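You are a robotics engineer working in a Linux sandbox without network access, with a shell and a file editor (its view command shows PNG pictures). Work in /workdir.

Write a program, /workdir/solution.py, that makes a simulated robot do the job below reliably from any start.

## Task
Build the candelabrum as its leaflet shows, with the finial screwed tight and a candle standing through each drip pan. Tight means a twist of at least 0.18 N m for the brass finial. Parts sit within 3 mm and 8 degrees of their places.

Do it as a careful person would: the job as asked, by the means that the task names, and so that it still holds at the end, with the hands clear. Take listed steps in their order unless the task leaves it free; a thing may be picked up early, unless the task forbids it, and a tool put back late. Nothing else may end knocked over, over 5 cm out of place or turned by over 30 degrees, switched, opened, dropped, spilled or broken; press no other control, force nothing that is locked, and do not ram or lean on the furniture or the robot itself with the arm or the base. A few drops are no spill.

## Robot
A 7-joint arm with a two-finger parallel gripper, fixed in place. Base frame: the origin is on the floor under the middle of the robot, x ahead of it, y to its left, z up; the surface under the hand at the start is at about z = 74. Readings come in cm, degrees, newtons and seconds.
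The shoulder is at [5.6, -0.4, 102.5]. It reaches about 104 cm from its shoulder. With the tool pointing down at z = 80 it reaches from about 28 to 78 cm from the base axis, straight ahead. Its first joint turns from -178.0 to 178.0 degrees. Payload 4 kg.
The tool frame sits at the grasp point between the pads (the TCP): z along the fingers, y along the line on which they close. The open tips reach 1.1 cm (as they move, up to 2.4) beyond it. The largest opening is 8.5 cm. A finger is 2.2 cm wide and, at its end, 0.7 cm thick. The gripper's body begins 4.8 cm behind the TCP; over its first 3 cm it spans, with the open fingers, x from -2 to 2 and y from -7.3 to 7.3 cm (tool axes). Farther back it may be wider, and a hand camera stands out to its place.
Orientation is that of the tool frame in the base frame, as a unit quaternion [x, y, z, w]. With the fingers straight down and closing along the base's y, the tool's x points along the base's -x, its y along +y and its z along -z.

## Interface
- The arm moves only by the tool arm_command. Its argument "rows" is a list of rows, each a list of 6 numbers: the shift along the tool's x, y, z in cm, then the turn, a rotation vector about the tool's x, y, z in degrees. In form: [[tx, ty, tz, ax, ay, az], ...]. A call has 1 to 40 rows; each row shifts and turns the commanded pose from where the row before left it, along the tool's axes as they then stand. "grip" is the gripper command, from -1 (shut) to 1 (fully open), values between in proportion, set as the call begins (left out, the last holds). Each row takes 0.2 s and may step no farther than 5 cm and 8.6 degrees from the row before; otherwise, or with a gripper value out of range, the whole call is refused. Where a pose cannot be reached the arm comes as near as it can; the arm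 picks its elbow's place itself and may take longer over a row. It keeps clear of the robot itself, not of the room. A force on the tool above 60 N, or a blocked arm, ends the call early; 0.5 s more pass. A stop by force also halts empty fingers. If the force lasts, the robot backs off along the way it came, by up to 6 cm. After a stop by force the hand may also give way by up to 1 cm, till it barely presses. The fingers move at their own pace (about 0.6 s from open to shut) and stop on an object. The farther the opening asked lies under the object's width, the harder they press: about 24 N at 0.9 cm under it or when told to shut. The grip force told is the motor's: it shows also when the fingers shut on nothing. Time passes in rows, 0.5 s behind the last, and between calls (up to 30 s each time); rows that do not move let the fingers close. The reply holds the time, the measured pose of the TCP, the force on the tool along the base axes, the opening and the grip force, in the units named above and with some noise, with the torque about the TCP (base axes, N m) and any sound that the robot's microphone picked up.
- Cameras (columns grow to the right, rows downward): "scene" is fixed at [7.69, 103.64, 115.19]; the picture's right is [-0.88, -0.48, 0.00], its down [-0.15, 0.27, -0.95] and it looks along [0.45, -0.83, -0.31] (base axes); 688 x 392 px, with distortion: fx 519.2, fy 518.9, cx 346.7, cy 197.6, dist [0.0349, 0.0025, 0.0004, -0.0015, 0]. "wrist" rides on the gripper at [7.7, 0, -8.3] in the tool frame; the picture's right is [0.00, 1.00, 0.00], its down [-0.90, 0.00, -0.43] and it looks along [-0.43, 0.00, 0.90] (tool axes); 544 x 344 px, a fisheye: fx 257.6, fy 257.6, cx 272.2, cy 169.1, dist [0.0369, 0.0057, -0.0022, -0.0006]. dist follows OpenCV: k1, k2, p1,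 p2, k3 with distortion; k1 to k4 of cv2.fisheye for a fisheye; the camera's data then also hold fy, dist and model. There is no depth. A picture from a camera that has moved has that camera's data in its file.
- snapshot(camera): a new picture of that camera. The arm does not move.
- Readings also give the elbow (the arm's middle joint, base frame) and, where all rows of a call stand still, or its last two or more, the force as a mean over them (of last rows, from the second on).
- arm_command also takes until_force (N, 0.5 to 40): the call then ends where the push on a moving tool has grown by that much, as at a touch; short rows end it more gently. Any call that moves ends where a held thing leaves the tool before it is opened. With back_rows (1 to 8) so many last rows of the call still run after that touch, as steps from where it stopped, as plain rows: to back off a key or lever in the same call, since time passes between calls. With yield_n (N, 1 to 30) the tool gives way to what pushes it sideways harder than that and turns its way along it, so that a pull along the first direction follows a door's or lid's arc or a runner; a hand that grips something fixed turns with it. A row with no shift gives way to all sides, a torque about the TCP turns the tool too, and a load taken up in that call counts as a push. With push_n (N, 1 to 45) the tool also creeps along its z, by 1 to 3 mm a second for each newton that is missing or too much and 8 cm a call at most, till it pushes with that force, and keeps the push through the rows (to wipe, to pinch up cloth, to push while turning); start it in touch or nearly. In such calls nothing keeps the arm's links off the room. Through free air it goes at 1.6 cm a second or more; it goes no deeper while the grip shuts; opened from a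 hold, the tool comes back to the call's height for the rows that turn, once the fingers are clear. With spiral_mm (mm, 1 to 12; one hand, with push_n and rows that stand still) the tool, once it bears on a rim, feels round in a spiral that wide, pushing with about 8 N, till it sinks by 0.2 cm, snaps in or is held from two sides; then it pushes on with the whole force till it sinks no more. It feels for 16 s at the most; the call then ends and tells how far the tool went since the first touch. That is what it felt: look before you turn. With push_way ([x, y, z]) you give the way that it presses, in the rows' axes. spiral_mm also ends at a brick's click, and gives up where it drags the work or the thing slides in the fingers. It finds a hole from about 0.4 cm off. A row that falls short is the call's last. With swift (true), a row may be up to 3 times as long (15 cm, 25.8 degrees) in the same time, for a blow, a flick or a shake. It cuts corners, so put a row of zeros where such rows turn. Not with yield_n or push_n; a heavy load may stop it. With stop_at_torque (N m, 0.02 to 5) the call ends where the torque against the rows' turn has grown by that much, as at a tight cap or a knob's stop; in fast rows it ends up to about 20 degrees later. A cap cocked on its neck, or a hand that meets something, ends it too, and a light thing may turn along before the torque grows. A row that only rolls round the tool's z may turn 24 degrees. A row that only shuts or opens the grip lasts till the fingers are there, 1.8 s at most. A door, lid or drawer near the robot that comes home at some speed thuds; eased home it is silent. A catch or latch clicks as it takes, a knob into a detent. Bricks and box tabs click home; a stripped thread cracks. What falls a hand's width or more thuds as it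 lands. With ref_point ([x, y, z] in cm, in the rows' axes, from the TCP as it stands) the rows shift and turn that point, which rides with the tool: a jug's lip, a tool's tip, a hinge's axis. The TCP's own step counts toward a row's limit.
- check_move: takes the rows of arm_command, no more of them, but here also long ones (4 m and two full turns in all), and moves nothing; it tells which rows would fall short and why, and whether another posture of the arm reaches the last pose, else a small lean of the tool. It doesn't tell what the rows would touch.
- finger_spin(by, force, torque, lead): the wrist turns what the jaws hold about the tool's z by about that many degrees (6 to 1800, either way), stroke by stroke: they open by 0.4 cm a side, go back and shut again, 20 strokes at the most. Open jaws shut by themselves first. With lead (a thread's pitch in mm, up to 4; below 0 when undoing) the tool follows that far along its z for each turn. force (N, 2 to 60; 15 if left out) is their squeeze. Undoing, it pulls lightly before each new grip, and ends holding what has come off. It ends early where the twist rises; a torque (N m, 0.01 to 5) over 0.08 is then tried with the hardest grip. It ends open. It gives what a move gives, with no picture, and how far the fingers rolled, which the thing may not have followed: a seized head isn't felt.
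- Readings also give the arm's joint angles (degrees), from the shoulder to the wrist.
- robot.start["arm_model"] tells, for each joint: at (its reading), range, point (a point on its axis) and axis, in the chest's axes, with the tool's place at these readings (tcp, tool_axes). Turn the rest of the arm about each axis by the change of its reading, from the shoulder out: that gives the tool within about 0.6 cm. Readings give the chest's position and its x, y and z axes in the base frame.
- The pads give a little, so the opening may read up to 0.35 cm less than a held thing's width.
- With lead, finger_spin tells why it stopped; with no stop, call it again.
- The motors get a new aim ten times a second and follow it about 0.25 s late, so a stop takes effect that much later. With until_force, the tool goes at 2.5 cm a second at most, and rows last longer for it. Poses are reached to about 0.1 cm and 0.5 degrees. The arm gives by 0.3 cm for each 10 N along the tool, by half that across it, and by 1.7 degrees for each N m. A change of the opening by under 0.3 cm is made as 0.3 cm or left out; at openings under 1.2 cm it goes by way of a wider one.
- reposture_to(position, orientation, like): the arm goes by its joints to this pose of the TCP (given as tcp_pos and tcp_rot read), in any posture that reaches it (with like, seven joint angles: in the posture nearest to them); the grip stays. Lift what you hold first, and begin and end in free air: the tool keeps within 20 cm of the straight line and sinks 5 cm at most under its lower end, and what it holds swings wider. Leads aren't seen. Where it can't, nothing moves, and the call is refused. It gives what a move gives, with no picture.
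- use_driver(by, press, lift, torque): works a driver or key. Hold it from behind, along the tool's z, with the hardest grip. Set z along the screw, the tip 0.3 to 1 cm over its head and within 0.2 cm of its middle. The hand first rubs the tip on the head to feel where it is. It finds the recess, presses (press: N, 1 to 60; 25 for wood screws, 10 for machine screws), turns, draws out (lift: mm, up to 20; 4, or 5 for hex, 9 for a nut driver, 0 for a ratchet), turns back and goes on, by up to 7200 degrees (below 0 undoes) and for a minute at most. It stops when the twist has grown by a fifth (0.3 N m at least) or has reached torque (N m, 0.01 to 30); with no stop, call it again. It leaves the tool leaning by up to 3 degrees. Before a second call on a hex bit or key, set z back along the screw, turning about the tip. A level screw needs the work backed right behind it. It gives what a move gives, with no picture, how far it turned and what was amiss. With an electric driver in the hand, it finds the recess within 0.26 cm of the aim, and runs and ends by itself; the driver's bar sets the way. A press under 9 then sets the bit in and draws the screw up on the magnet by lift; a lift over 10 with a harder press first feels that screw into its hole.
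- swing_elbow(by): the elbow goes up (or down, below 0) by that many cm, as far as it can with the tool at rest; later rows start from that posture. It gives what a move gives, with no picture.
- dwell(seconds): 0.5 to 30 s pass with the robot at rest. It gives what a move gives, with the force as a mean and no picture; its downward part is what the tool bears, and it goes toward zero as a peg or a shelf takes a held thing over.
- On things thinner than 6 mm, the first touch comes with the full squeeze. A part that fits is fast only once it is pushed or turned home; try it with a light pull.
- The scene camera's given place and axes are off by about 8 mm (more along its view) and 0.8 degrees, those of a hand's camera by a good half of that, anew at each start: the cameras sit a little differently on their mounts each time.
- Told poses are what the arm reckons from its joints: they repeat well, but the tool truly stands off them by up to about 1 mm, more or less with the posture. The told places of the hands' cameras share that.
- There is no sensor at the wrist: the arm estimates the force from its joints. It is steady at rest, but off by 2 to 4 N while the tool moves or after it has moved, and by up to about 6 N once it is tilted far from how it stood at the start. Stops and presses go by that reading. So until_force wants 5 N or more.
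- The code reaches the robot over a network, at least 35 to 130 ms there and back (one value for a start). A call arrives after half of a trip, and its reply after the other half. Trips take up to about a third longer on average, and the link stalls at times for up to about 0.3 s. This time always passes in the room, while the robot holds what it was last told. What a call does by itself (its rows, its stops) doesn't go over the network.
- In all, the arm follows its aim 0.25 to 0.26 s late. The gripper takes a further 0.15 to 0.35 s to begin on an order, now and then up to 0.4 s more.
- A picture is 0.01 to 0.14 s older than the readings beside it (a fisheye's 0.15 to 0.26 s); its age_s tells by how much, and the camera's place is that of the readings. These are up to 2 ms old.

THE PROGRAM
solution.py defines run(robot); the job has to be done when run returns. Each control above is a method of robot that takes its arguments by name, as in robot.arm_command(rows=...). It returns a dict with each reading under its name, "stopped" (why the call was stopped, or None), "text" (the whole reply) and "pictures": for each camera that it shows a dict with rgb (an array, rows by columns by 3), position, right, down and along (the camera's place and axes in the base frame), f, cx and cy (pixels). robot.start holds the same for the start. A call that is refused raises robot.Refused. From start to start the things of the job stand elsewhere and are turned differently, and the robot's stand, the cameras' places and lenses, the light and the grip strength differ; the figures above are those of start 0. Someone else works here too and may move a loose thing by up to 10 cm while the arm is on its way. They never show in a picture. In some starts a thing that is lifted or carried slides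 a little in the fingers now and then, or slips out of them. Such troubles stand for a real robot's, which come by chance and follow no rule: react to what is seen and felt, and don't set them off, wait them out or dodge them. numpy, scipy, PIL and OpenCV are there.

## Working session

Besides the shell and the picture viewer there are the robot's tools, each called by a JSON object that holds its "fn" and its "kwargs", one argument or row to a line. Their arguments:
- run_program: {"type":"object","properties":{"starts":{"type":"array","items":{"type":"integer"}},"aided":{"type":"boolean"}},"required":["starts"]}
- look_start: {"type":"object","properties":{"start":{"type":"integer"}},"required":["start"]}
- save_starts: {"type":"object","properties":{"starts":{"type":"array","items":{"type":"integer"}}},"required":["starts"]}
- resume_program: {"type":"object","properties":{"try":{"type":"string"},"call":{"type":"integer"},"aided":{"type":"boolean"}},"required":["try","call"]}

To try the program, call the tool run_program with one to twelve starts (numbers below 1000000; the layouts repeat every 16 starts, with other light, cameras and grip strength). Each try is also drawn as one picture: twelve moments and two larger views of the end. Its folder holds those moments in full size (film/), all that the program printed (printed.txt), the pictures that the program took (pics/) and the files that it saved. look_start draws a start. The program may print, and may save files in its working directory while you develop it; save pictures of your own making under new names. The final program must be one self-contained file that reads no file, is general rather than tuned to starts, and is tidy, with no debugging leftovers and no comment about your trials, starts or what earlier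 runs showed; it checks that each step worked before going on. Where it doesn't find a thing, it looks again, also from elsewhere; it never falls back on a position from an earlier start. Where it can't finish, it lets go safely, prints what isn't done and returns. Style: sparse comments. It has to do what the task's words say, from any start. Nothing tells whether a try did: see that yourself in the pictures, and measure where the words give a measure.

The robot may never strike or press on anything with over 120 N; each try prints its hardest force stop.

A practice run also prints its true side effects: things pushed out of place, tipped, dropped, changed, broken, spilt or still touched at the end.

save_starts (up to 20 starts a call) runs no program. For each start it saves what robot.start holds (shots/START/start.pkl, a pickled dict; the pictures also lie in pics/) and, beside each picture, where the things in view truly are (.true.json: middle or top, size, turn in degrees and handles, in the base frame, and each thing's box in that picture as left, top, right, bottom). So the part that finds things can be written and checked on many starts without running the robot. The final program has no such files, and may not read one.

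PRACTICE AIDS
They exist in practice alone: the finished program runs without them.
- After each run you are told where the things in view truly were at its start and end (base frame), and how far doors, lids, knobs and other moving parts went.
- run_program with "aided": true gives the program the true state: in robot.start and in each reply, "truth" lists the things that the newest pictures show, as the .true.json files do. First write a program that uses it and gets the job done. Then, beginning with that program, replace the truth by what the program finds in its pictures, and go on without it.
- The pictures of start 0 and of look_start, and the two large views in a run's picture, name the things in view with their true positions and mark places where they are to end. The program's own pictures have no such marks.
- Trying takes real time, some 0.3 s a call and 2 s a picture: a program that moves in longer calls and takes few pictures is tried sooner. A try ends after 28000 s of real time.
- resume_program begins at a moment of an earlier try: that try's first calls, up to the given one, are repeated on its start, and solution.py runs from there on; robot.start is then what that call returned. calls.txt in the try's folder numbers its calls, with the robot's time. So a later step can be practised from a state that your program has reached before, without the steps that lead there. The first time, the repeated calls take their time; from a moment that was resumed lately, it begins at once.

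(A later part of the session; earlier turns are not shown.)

View /workdir/v/a.png

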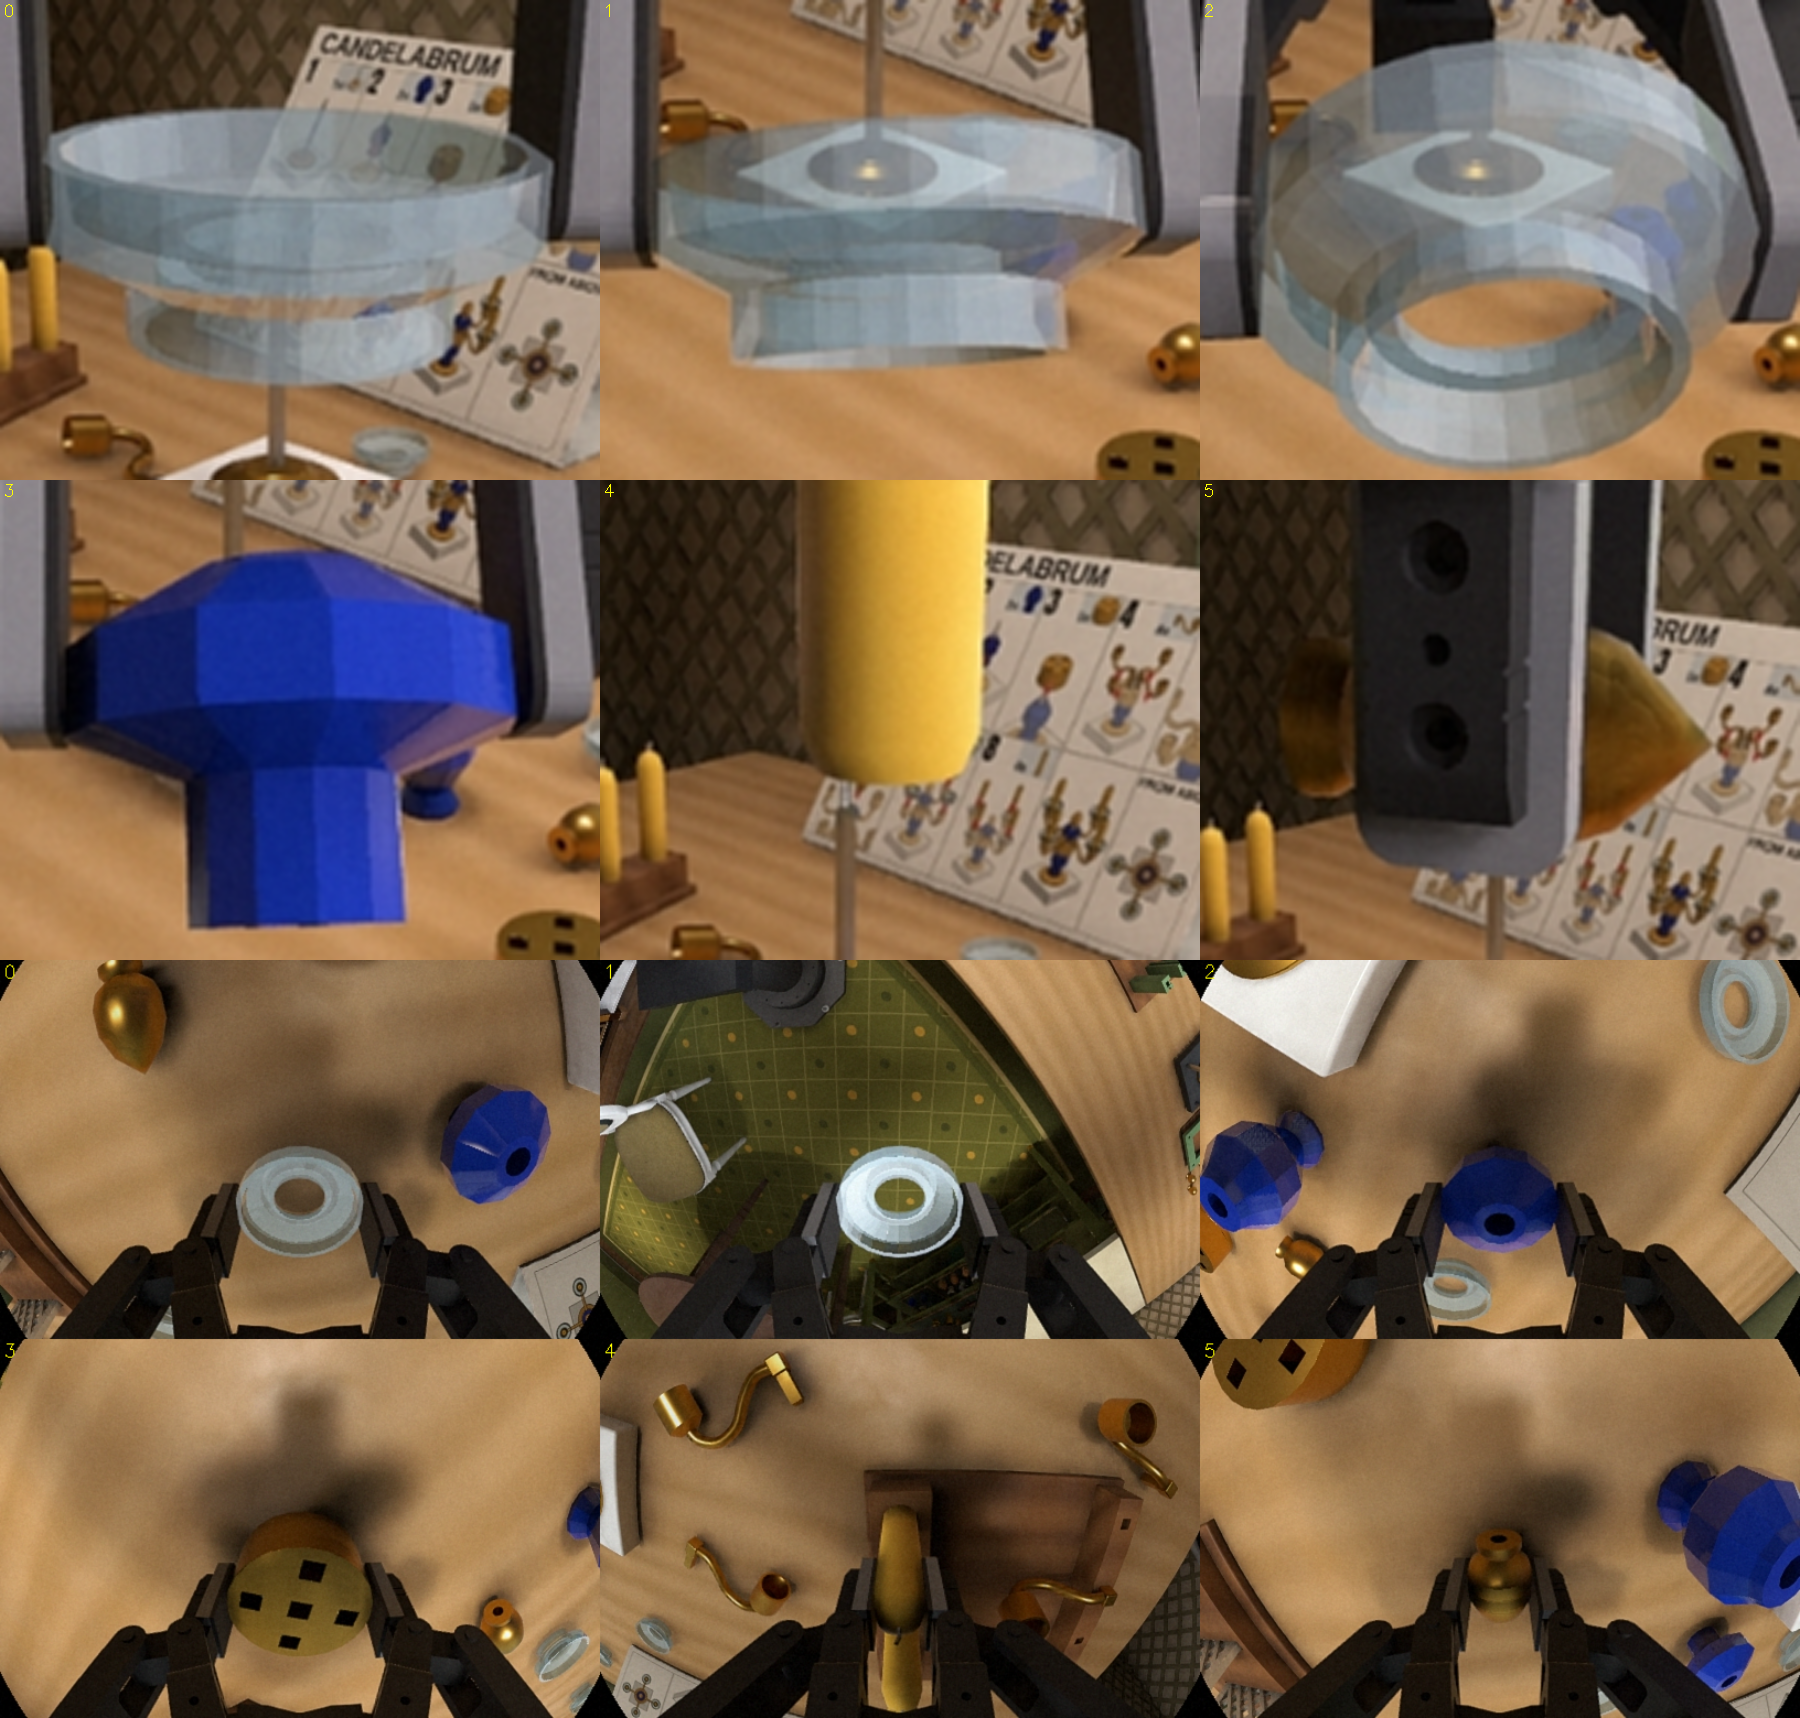

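```bash
cd /workdir; ls -la . src v | head -100
```

```text
.:
total 52
drwxr-xr-x  8 agent agent  4096 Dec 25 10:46 .
drwxr-xr-x 22 root  root   4096 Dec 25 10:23 ..
drwxr-xr-x  2 agent agent  4096 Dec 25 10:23 pics
drwxr-xr-x  9 agent agent  4096 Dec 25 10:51 runs
drwxr-xr-x 18 agent agent  4096 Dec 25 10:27 shots
-rw-r--r--  1 agent agent 14014 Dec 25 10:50 solution.py
drwxr-xr-x  2 agent agent  4096 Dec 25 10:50 src
drwxr-xr-x  3 agent agent  4096 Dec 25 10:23 start0
drwxr-xr-x  2 agent agent  4096 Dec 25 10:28 v

src:
total 68
drwxr-xr-x 2 agent agent  4096 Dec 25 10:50 .
drwxr-xr-x 8 agent agent  4096 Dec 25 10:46 ..
-rw-r--r-- 1 agent agent   882 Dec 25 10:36 cam0.py
-rw-r--r-- 1 agent agent   581 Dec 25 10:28 e1.py
-rw-r--r-- 1 agent agent  1150 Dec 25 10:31 e2.py
-rw-r--r-- 1 agent agent  2005 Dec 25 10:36 e3.py
-rw-r--r-- 1 agent agent  1890 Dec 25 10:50 e4.py
-rw-r--r-- 1 agent agent  2549 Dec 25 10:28 exp_base.py
-rw-r--r-- 1 agent agent   781 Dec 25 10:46 meas.py
-rw-r--r-- 1 agent agent   520 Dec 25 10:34 mont.py
-rw-r--r-- 1 agent agent  7648 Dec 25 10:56 p1_geometry.py
-rw-r--r-- 1 agent agent 12067 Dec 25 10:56 p3_vision.py
-rw-r--r-- 1 agent agent  4593 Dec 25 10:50 p4_arm.py

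v:
total 18008
drwxr-xr-x 2 agent agent    4096 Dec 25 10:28 .
drwxr-xr-x 8 agent agent    4096 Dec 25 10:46 ..
-rw-r--r-- 1 agent agent 3797061 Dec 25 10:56 a.png
-rw-r--r-- 1 agent agent 3040499 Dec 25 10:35 b.png
-rw-r--r-- 1 agent agent 3557219 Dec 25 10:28 s0.png
-rw-r--r-- 1 agent agent 3522987 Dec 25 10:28 s1.png
-rw-r--r-- 1 agent agent 4497502 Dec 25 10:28 w.png
```

```bash
cd /workdir; cat src/p1_geometry.py src/p3_vision.py
```

```text
"""Builds the candelabrum: looks with the hand camera, fits models of the parts, plans each grasp and seats it by feel."""
import functools
import itertools
import os

os.environ.setdefault('OPENBLAS_NUM_THREADS', '1')

import cv2
import numpy as np
from scipy import ndimage
from scipy.spatial import cKDTree
from scipy.spatial.transform import Rotation

cv2.setNumThreads(1)
UP = np.array([0.0, 0.0, 1.0])


class Trouble(Exception):
    """A step did not work; the caller may look again and retry."""


# ---------------------------------------------------------------- poses

def unit(v):
    v = np.asarray(v, float)
    return v / (np.linalg.norm(v, axis=-1, keepdims=True) + 1e-12)


def pose(at=(0, 0, 0), axes=np.eye(3)):
    T = np.eye(4)
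    T[:3, :3], T[:3, 3] = axes, at
    return T


def turn(x=0.0, y=0.0, z=0.0):
    return pose(axes=Rotation.from_rotvec([x, y, z], degrees=True).as_matrix())


def shift(x=0.0, y=0.0, z=0.0):
    return pose((x, y, z))


def inverse(T):
    return pose(-T[:3, :3].T @ T[:3, 3], T[:3, :3].T)


def apply(T, points):
    return np.asarray(points, float) @ T[:3, :3].T + T[:3, 3]


def axes_from(z, x):
    z = unit(z)
    x = unit(np.asarray(x, float) - z * np.dot(x, z))
    return np.column_stack([x, np.cross(z, x), z])


def heading(degrees):
    return np.array([np.cos(np.radians(degrees)), np.sin(np.radians(degrees)), 0.0])


def bearing(v):
    return float(np.degrees(np.arctan2(v[1], v[0])))


def angle_between(a, b):
    return float(np.degrees(np.arccos(np.clip(unit(a) @ unit(b), -1, 1))))


def rotation_between(A, B):
    return Rotation.from_matrix(B[:3, :3] @ A[:3, :3].T).as_rotvec(degrees=True)


def gap(A, B):
    return float(np.linalg.norm(A[:3, 3] - B[:3, 3])), float(np.linalg.norm(rotation_between(A, B)))


def blend(A, B, t):
    spin = turn(*(t * rotation_between(A, B)))
    return pose(A[:3, 3] + t * (B[:3, 3] - A[:3, 3]), spin[:3, :3] @ A[:3, :3])


def spun(T, rotation, about):
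    return pose(about) @ turn(*rotation) @ pose(-np.asarray(about, float)) @ T


def raised(T, height):
    return shift(z=height) @ T


# ---------------------------------------------------------------- meshes

def loft(rings, closed=False):
    rings = np.asarray(rings, float)
    count, n = rings.shape[:2]
    faces = []
    for i in range(count if closed else count - 1):
        for j in range(n):
            a, b = i * n + j, i * n + (j + 1) % n
            c, d = (i + 1) % count * n + (j + 1) % n, (i + 1) % count * n + j
            faces += [(a, b, c), (a, c, d)]
    if not closed:
        last = (count - 1) * n
        for j in range(1, n - 1):
            faces += [(0, j + 1, j), (last, last + j, last + j + 1)]
    return rings.reshape(-1, 3), np.array(faces)


def lathe(profile, sides=32, closed=False, at=np.eye(4)):
    a = (np.arange(sides) + 0.5) * 2 * np.pi / sides
    grow = 2 ** 0.5 if sides == 4 else np.pi / sides / np.sin(np.pi / sides)
    rings = [np.c_[r * grow * np.cos(a), r * grow * np.sin(a), np.full(sides, z)] for r, z in profile]
    return loft(apply(at, rings), closed)


def block(low, high, at=np.eye(4)):
    (x0, y0, z0), (x1, y1, z1) = low, high
    return loft(apply(at, [[(x0, y0, z), (x1, y0, z), (x1, y1, z), (x0, y1, z)] for z in (z0, z1)]))


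def pipe(path, radius, sides=12):
    a = np.arange(sides)[:, None] * 2 * np.pi / sides
    side = np.array([0.0, 1.0, 0.0])
    along = unit(np.gradient(path, axis=0))
    return loft([p + radius * (np.cos(a) * side + np.sin(a) * np.cross(t, side)) for p, t in zip(path, along)])


def square(x, y, z, half):
    return np.array([(x - half, y - half, z), (x + half, y - half, z), (x + half, y + half, z), (x - half, y + half, z)])


def circle(x, y, z, radius, sides=24):
    return np.array([heading(a) * radius + (x, y, z) for a in np.arange(sides) * 360 / sides])


class Shape:
    """A mesh with its edges; marks are (loop, facing) pairs for the mouths of holes."""

    def __init__(self, pieces, marks=(), crease=40):
        starts = np.cumsum([0] + [len(v) for v, _ in pieces])
        self.vertices = np.vstack([v for v, _ in pieces])
        self.corners = self.vertices[np.vstack([f + s for (_, f), s in zip(pieces, starts)])]
        a, b, c = self.corners.transpose(1, 0, 2)
        self.normals = unit(np.cross(b - a, c - a))
        self.areas = np.linalg.norm(np.cross(b - a, c - a), axis=1) / 2
        shared = {}
        for k, face in enumerate(np.vstack([f + s for (_, f), s in zip(pieces, starts)])):
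            for i in range(3):
                shared.setdefault(tuple(sorted((face[i], face[i - 1]))), []).append(k)
        ends = [self.vertices[list(edge)] for edge in shared]
        sides = [self.normals[faces] for faces in shared.values()]
        sharp = [n @ m < np.cos(np.radians(crease)) for n, m in sides]
        for loop, facing in marks:
            ends += [np.array([loop[i - 1], loop[i]]) for i in range(len(loop))]
            sides += [np.array([facing, facing], float)] * len(loop)
            sharp += [True] * len(loop)
        self.ends, self.sides, self.sharp = np.array(ends), np.array(sides), np.array(sharp)
        self.middle = (self.vertices.min(0) + self.vertices.max(0)) / 2
        self.radius = np.linalg.norm(self.vertices - self.middle, axis=1).max()

    def skin(self, spacing):
        rng = np.random.default_rng(0)
        count = int(self.areas.sum() / spacing ** 2 * 8) + 1
        faces = rng.choice(len(self.areas), count, p=self.areas / self.areas.sum())
        points = np.einsum('nk,nkd->nd', rng.dirichlet([0.6] * 3, count), self.corners[faces])
        points = np.vstack([self.vertices, points])
        return points[np.unique(np.floor(points / spacing).astype(int), axis=0, return_index=True)[1]]

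    def depth(self, eye, rays):
        """How far along each ray from eye the first face lies, in units of the ray."""
        corners = self.corners - eye
        offset = np.einsum('nd,nd->n', corners[:, 0], self.normals)
        facing = offset < -1e-9
        result = np.full(len(rays), np.inf)
        aim = self.middle - eye
        near = np.linalg.norm(np.cross(unit(rays), aim), axis=1) <= self.radius
        if facing.any() and near.any():
            a, b, c = corners[facing].transpose(1, 0, 2)
            d = rays[near]
            hit = (d @ np.cross(a, b).T <= 0) & (d @ np.cross(b, c).T <= 0) & (d @ np.cross(c, a).T <= 0)
            slope = np.minimum(d @ self.normals[facing].T, -1e-12)
            result[near] = np.where(hit, offset[facing] / slope, np.inf).min(1)
        return result

    def outline(self, eye, spacing):
        """Points on the edges that may show from eye: place, direction, outward normal, whether on the silhouette."""
        middle = self.ends.mean(1)
        sight = unit(eye - middle)
        facing = np.einsum('nkd,nd->nk', self.sides, sight)
        rim = (facing[:, 0] > 0) != (facing[:, 1] > 0)
        span = self.ends[:, 1] - self.ends[:, 0]
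        seen = np.linalg.norm(np.cross(span, sight), axis=1)
        use = (rim | self.sharp & (facing.min(1) > 0.15)) & (seen > np.minimum(0.4 * np.linalg.norm(span, axis=1), 0.2))
        index = np.flatnonzero(use)
        if not len(index):
            return np.zeros((0, 3)), np.zeros((0, 3)), np.zeros((0, 3)), np.zeros(0, bool)
        total = np.cumsum(seen[index])
        marks = np.arange(spacing / 2, total[-1], spacing)
        which = np.searchsorted(total, marks)
        edge = index[which]
        t = 1 - (total[which] - marks) / seen[edge]
        points = self.ends[edge, 0] + span[edge] * t[:, None]
        return points, unit(span[edge]), unit(self.sides[edge].sum(1)), rim[edge]


# ---------------------------------------------------------------- pictures

CAMERA = pose((7.7, 0, -8.3), np.column_stack([(0, 1, 0), (-0.9026, 0, -0.4305), (-0.4305, 0, 0.9026)]))


def ramp(values, low, high):
    return np.clip((values - low) / (high - low), 0, 1).astype(np.float32)


def sample(image, pixels):
    grid = np.asarray(pixels, np.float32).reshape(-1, 2)
    rows = -(-max(len(grid), 1) // 1024)
    padded = np.zeros((rows * 1024, 2), np.float32)
    padded[:len(grid)] = grid
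    values = cv2.remap(image, padded.reshape(rows, 1024, 2), None, cv2.INTER_LINEAR, borderMode=cv2.BORDER_REPLICATE)
    return values.reshape(rows * 1024, -1)[:len(grid)].reshape(pixels.shape[:-1] + image.shape[2:])


class Lens:
    """A camera's optics, and the correction of its told place that the pictures reveal."""

    def __init__(self, picture):
        self.focal = np.array([picture['f'], picture['fy']], float)
        self.centre = np.array([picture['cx'], picture['cy']], float)
        self.dist = np.array(picture['dist'], float)
        self.fisheye = picture['model'] == 'fisheye'
        self.size = np.array(picture['rgb'].shape[1::-1])
        self.error = np.eye(4)
        grid = np.dstack(np.meshgrid(*map(np.arange, self.size))).reshape(-1, 1, 2).astype(float)
        matrix = np.array([[self.focal[0], 0, self.centre[0]], [0, self.focal[1], self.centre[1]], [0, 0, 1]])
        flat = (cv2.fisheye if self.fisheye else cv2).undistortPoints(grid, matrix, self.dist)[:, 0]
        self.rays = unit(np.c_[flat, np.ones(len(flat))]).reshape(self.size[1], self.size[0], 3).astype(np.float32)

    def project(self, points):
        xy, z = points[..., :2], points[..., 2:]
        if self.fisheye:
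            radius = np.linalg.norm(xy, axis=-1, keepdims=True) + 1e-9
            theta = np.minimum(np.arctan2(radius, z), 1.5)
            flat = xy / radius * theta * np.polyval([*self.dist[::-1], 1], theta ** 2)
        else:
            k1, k2, p1, p2 = self.dist[:4]
            flat = xy / np.maximum(z, 1e-3)
            square_radius = (flat ** 2).sum(-1, keepdims=True)
            flat = flat * (1 + k1 * square_radius + k2 * square_radius ** 2 + 2 * flat @ [[p2], [p1]])
            flat += square_radius * [p2, p1]
        return flat * self.focal + self.centre

    def covers(self, pixels, margin=3):
        within = ((pixels > margin) & (pixels < self.size - 1 - margin)).all(-1)
        if self.fisheye:
            within &= np.linalg.norm(pixels - self.centre, axis=-1) < 1.06 * self.focal[0] - margin
        return within


class View:
    """One picture with its camera's place, the hand in it and how much each pixel looks like each material."""

    def __init__(self, picture, lens, opening=None, wood=None):
        self.lens = lens
        axes = np.column_stack([picture['right'], picture['down'], picture['along']])
        self.told = pose(picture['position'], Rotation.from_matrix(axes).as_matrix())
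        self.tool = self.told @ inverse(CAMERA)
        self.opening = opening
        self.rgb = np.asarray(picture['rgb'])
        self.wood = self.wood_tint() if wood is None else wood
        self.maps = {}

    @property
    def camera(self):
        return self.told @ self.lens.error

    @property
    def eye(self):
        return self.camera[:3, 3]

    def project(self, points):
        return self.lens.project(apply(inverse(self.camera), points))

    def rays(self, pixels):
        return unit(sample(self.lens.rays, np.asarray(pixels)) @ self.camera[:3, :3].T)

    def onto(self, pixels, height):
        rays = self.rays(pixels)
        return self.eye + rays * (height - self.eye[2]) / np.minimum(rays[..., 2:], -1e-3)

    def tints(self):
        logs = np.log(cv2.GaussianBlur(self.rgb.astype(np.float32), (0, 0), 0.7) + 6)
        return logs[..., 0] - logs[..., 1], logs[..., 1] - logs[..., 2], logs[..., 1]

    def wood_tint(self):
        red, yellow, light = self.tints()
        likely = (red > 0.15) & (red < 0.55) & (yellow > 0.2) & (yellow < 0.8) & (light > np.percentile(light, 50))
        return np.array([np.median(channel[likely]) for channel in (red, yellow)]) if likely.any() else np.array([0.33, 0.45])

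    def material(self, name):
        if name not in self.maps:
            red, yellow, light = self.tints()
            red, yellow = red - self.wood[0], yellow - self.wood[1]
            lit = ramp(light, 2.9, 3.4)
            self.maps[name] = np.uint8(255 * {
                'brass': lambda: ramp(yellow - 0.25 * np.maximum(red, 0), 0.08, 0.4),
                'wax': lambda: ramp(yellow - 0.25 * np.maximum(red, 0), 0.08, 0.4),
                'blue': lambda: ramp(-yellow - 0.5 * red, 0.35, 0.9),
                'glass': lambda: ramp(-red, 0.08, 0.3) * ramp(yellow, -0.9, -0.65) * lit,
                'marble': lambda: ramp(-yellow - red, 0.15, 0.55) * ramp(yellow, -0.9, -0.65) * lit,
                'teak': lambda: ramp(red - 0.3 * np.maximum(yellow, 0), 0.05, 0.18) * ramp(-yellow, -0.5, -0.3),
                'wood': lambda: ramp(-np.abs(red - 0.02), -0.14, -0.08) * ramp(-np.abs(yellow - 0.04), -0.26, -0.16) * lit,
            }[name]())
        return self.maps[name].astype(np.float32) / 255

    def hidden(self, points, things, slack=0.06):
        """Which points lie behind the hand or any of the things."""
        screens = [(thing.shape, thing.pose) for thing in things]
        if self.opening is not None:
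            screens.append((finger_screen(round(self.opening, 1)), self.tool))
        hidden = np.zeros(len(points), bool)
        for shape, place in screens:
            back = inverse(place)
            eye = apply(back, self.eye)
            rays = apply(back, points) - eye
            hidden |= shape.depth(eye, rays) < 1 - slack / np.linalg.norm(rays, axis=1)
        return hidden


# ---------------------------------------------------------------- fitting models to edges

class Edges:
    """The picture edges nearest to a thing's outline in one view."""

    def __init__(self, thing, view, others, reach):
        eye = apply(inverse(thing.pose), view.eye)
        scale = view.lens.focal[0] / np.linalg.norm(thing.shape.middle - eye)
        spacing = max(3.0 / scale, thing.shape.radius / 30)
        local, along, outward, rim = thing.shape.outline(eye, spacing)
        along, outward = along @ thing.pose[:3, :3].T, outward @ thing.pose[:3, :3].T
        points = apply(thing.pose, local)
        pixels = view.project(points)
        across = unit((view.project(points + 0.01 * along) - pixels)[:, ::-1] * [1, -1])
        across *= np.sign(((view.project(points + 0.01 * outward) - pixels) * across).sum(1) + 1e-12)[:, None]
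        keep = view.lens.covers(pixels, reach + 3)
        keep[keep] = ~view.hidden(points[keep] + 0.02 * outward[keep], [thing])
        aside = unit(np.cross(along, points - view.eye)) * 2.0 / scale
        for side in (aside, -aside):
            keep[keep] = ~view.hidden(points[keep] + side[keep], others, 0.25)
        self.thing, self.view = thing, view
        self.local, self.pixels, self.across, self.rim = local[keep], pixels[keep], across[keep], rim[keep]
        self.search(reach)

    def search(self, reach):
        steps = np.arange(-reach - 2, reach + 2.01, 0.5)
        lines = self.pixels[:, None] + self.across[:, None] * steps[:, None]
        sideways = self.across[:, None, ::-1] * [1, -1]
        rgb = self.view.rgb.astype(np.float32)
        colours = sum(sample(rgb, lines + k * sideways) for k in (-1, 0, 1)) / 3
        slope = np.linalg.norm(colours[:, 4:] - colours[:, :-4], axis=2)[:, 1:-1]
        slope /= np.sqrt(colours.mean((1, 2)) + 20)[:, None]
        likeness = sample(self.view.material(self.thing.material), lines)
        drop = (likeness[:, :-6] - likeness[:, 6:]) * self.rim[:, None]
        offsets = steps[3:-3]
        peak = (slope[:, 1:-1] >= slope[:, :-2]) & (slope[:, 1:-1] > slope[:, 2:])
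        merit = np.minimum(slope / 4, 1) ** 0.7 * np.clip(1 + 2.5 * drop, 0.3, None) * np.exp(-0.5 * (offsets / reach) ** 2)
        best = np.argmax(merit[:, 1:-1] * peak, axis=1) + 1
        rows = np.arange(len(best))
        before, top, after = (slope[rows, best + k] for k in (-1, 0, 1))
        offset = offsets[best] + 0.25 * np.clip((before - after) / np.minimum(before - 2 * top + after, -1e-6), -1, 1)
        self.target = self.pixels + self.across * offset[:, None]
        self.weight = ramp(top, 0.6, 2.5) * peak[rows, best - 1]
        self.contrast = drop[:, len(offsets) // 2]

    def residuals(self):
        return ((self.target - self.view.project(apply(self.thing.pose, self.local))) * self.across).sum(1)

    def slopes(self):
        """How the residuals fall with a small move of the thing, and with one of the camera."""
        camera = self.view.camera
        points = apply(self.thing.pose, self.local)
        seen = apply(inverse(camera), points)
        project = self.view.lens.project
        gain = np.column_stack([((project(seen + step) - project(seen)) * self.across).sum(1) for step in 1e-3 * np.eye(3)]) * 1e3
        world = gain @ camera[:3, :3].T
        degree = np.pi / 180
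        return np.c_[world, np.cross(points - self.thing.pivot, world) * degree], -np.c_[gain, np.cross(seen, gain) * degree]


def tukey(residuals, limit):
    return np.clip(1 - (residuals / limit) ** 2, 0, 1) ** 2


def fit(things, views, others=(), reaches=(6, 4, 2.5, 2), calibrate=None):
    """Moves the things, as far as their leeway allows, till their outlines lie on the edges in the views."""
    count = 6 * len(things) + 6
    begun = [(thing.pose.copy(), thing.pivot) for thing in things]
    for reach in reaches:
        found = [(k, Edges(thing, view, [other for other in (*things, *others) if other is not thing], reach))
                 for k, thing in enumerate(things) for view in views]
        found = [(k, edges) for k, edges in found if len(edges.local) > 5]
        for _ in range(3):
            normal, pull = np.eye(count) * 1e-6, np.zeros(count)
            for k, edges in found:
                residuals = edges.residuals()
                own, camera = edges.slopes()
                weight = edges.weight * tukey(residuals, 0.3 + 0.7 * reach) / (1 + len(residuals) / 100)
                slopes = np.c_[own, camera * (edges.view.lens is calibrate)]
                slots = np.r_[6 * k:6 * k + 6, count - 6:count]
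                normal[np.ix_(slots, slots)] += slopes.T @ (slopes * weight[:, None])
                pull[slots] += slopes.T @ (weight * residuals)
            for k, (thing, (start, pivot)) in enumerate(zip(things, begun)):
                frame = np.kron(np.eye(2), thing.leeway_axes)
                stiffness = frame @ np.diag(1 / np.square(thing.leeway)) @ frame.T
                normal[6 * k:6 * k + 6, 6 * k:6 * k + 6] += stiffness
                pull[6 * k:6 * k + 6] -= stiffness @ np.r_[thing.pivot - pivot, rotation_between(start, thing.pose)]
            if calibrate:
                stiffness = 1 / np.square([0.5, 0.5, 1.0, 0.6, 0.6, 0.6])
                normal[-6:, -6:] += np.diag(stiffness)
                pull[-6:] -= stiffness * np.r_[calibrate.error[:3, 3], rotation_between(np.eye(4), calibrate.error)]
            step = np.linalg.solve(normal, pull).reshape(-1, 6)
            for thing, move in zip(things, step):
                thing.pose = pose(move[:3]) @ spun(thing.pose, move[3:], thing.pivot)
            if calibrate:
                calibrate.error = calibrate.error @ pose(step[-1, :3]) @ turn(*step[-1, 3:])
    for k, thing in enumerate(things):
        thing.matches = [edges for j, edges in found if j == k]
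        thing.doubt = np.sqrt(np.diag(np.linalg.inv(normal[6 * k:6 * k + 6, 6 * k:6 * k + 6])))
    return [agreement(thing.matches) for thing in things]


def agreement(matches):
    """The share of the outline that lies on an edge."""
    total = sum(len(edges.local) for edges in matches)
    return sum((np.minimum(2 * edges.weight, 1) * tukey(edges.residuals(), 2.0)).sum() for edges in matches) / (total + 10)
```

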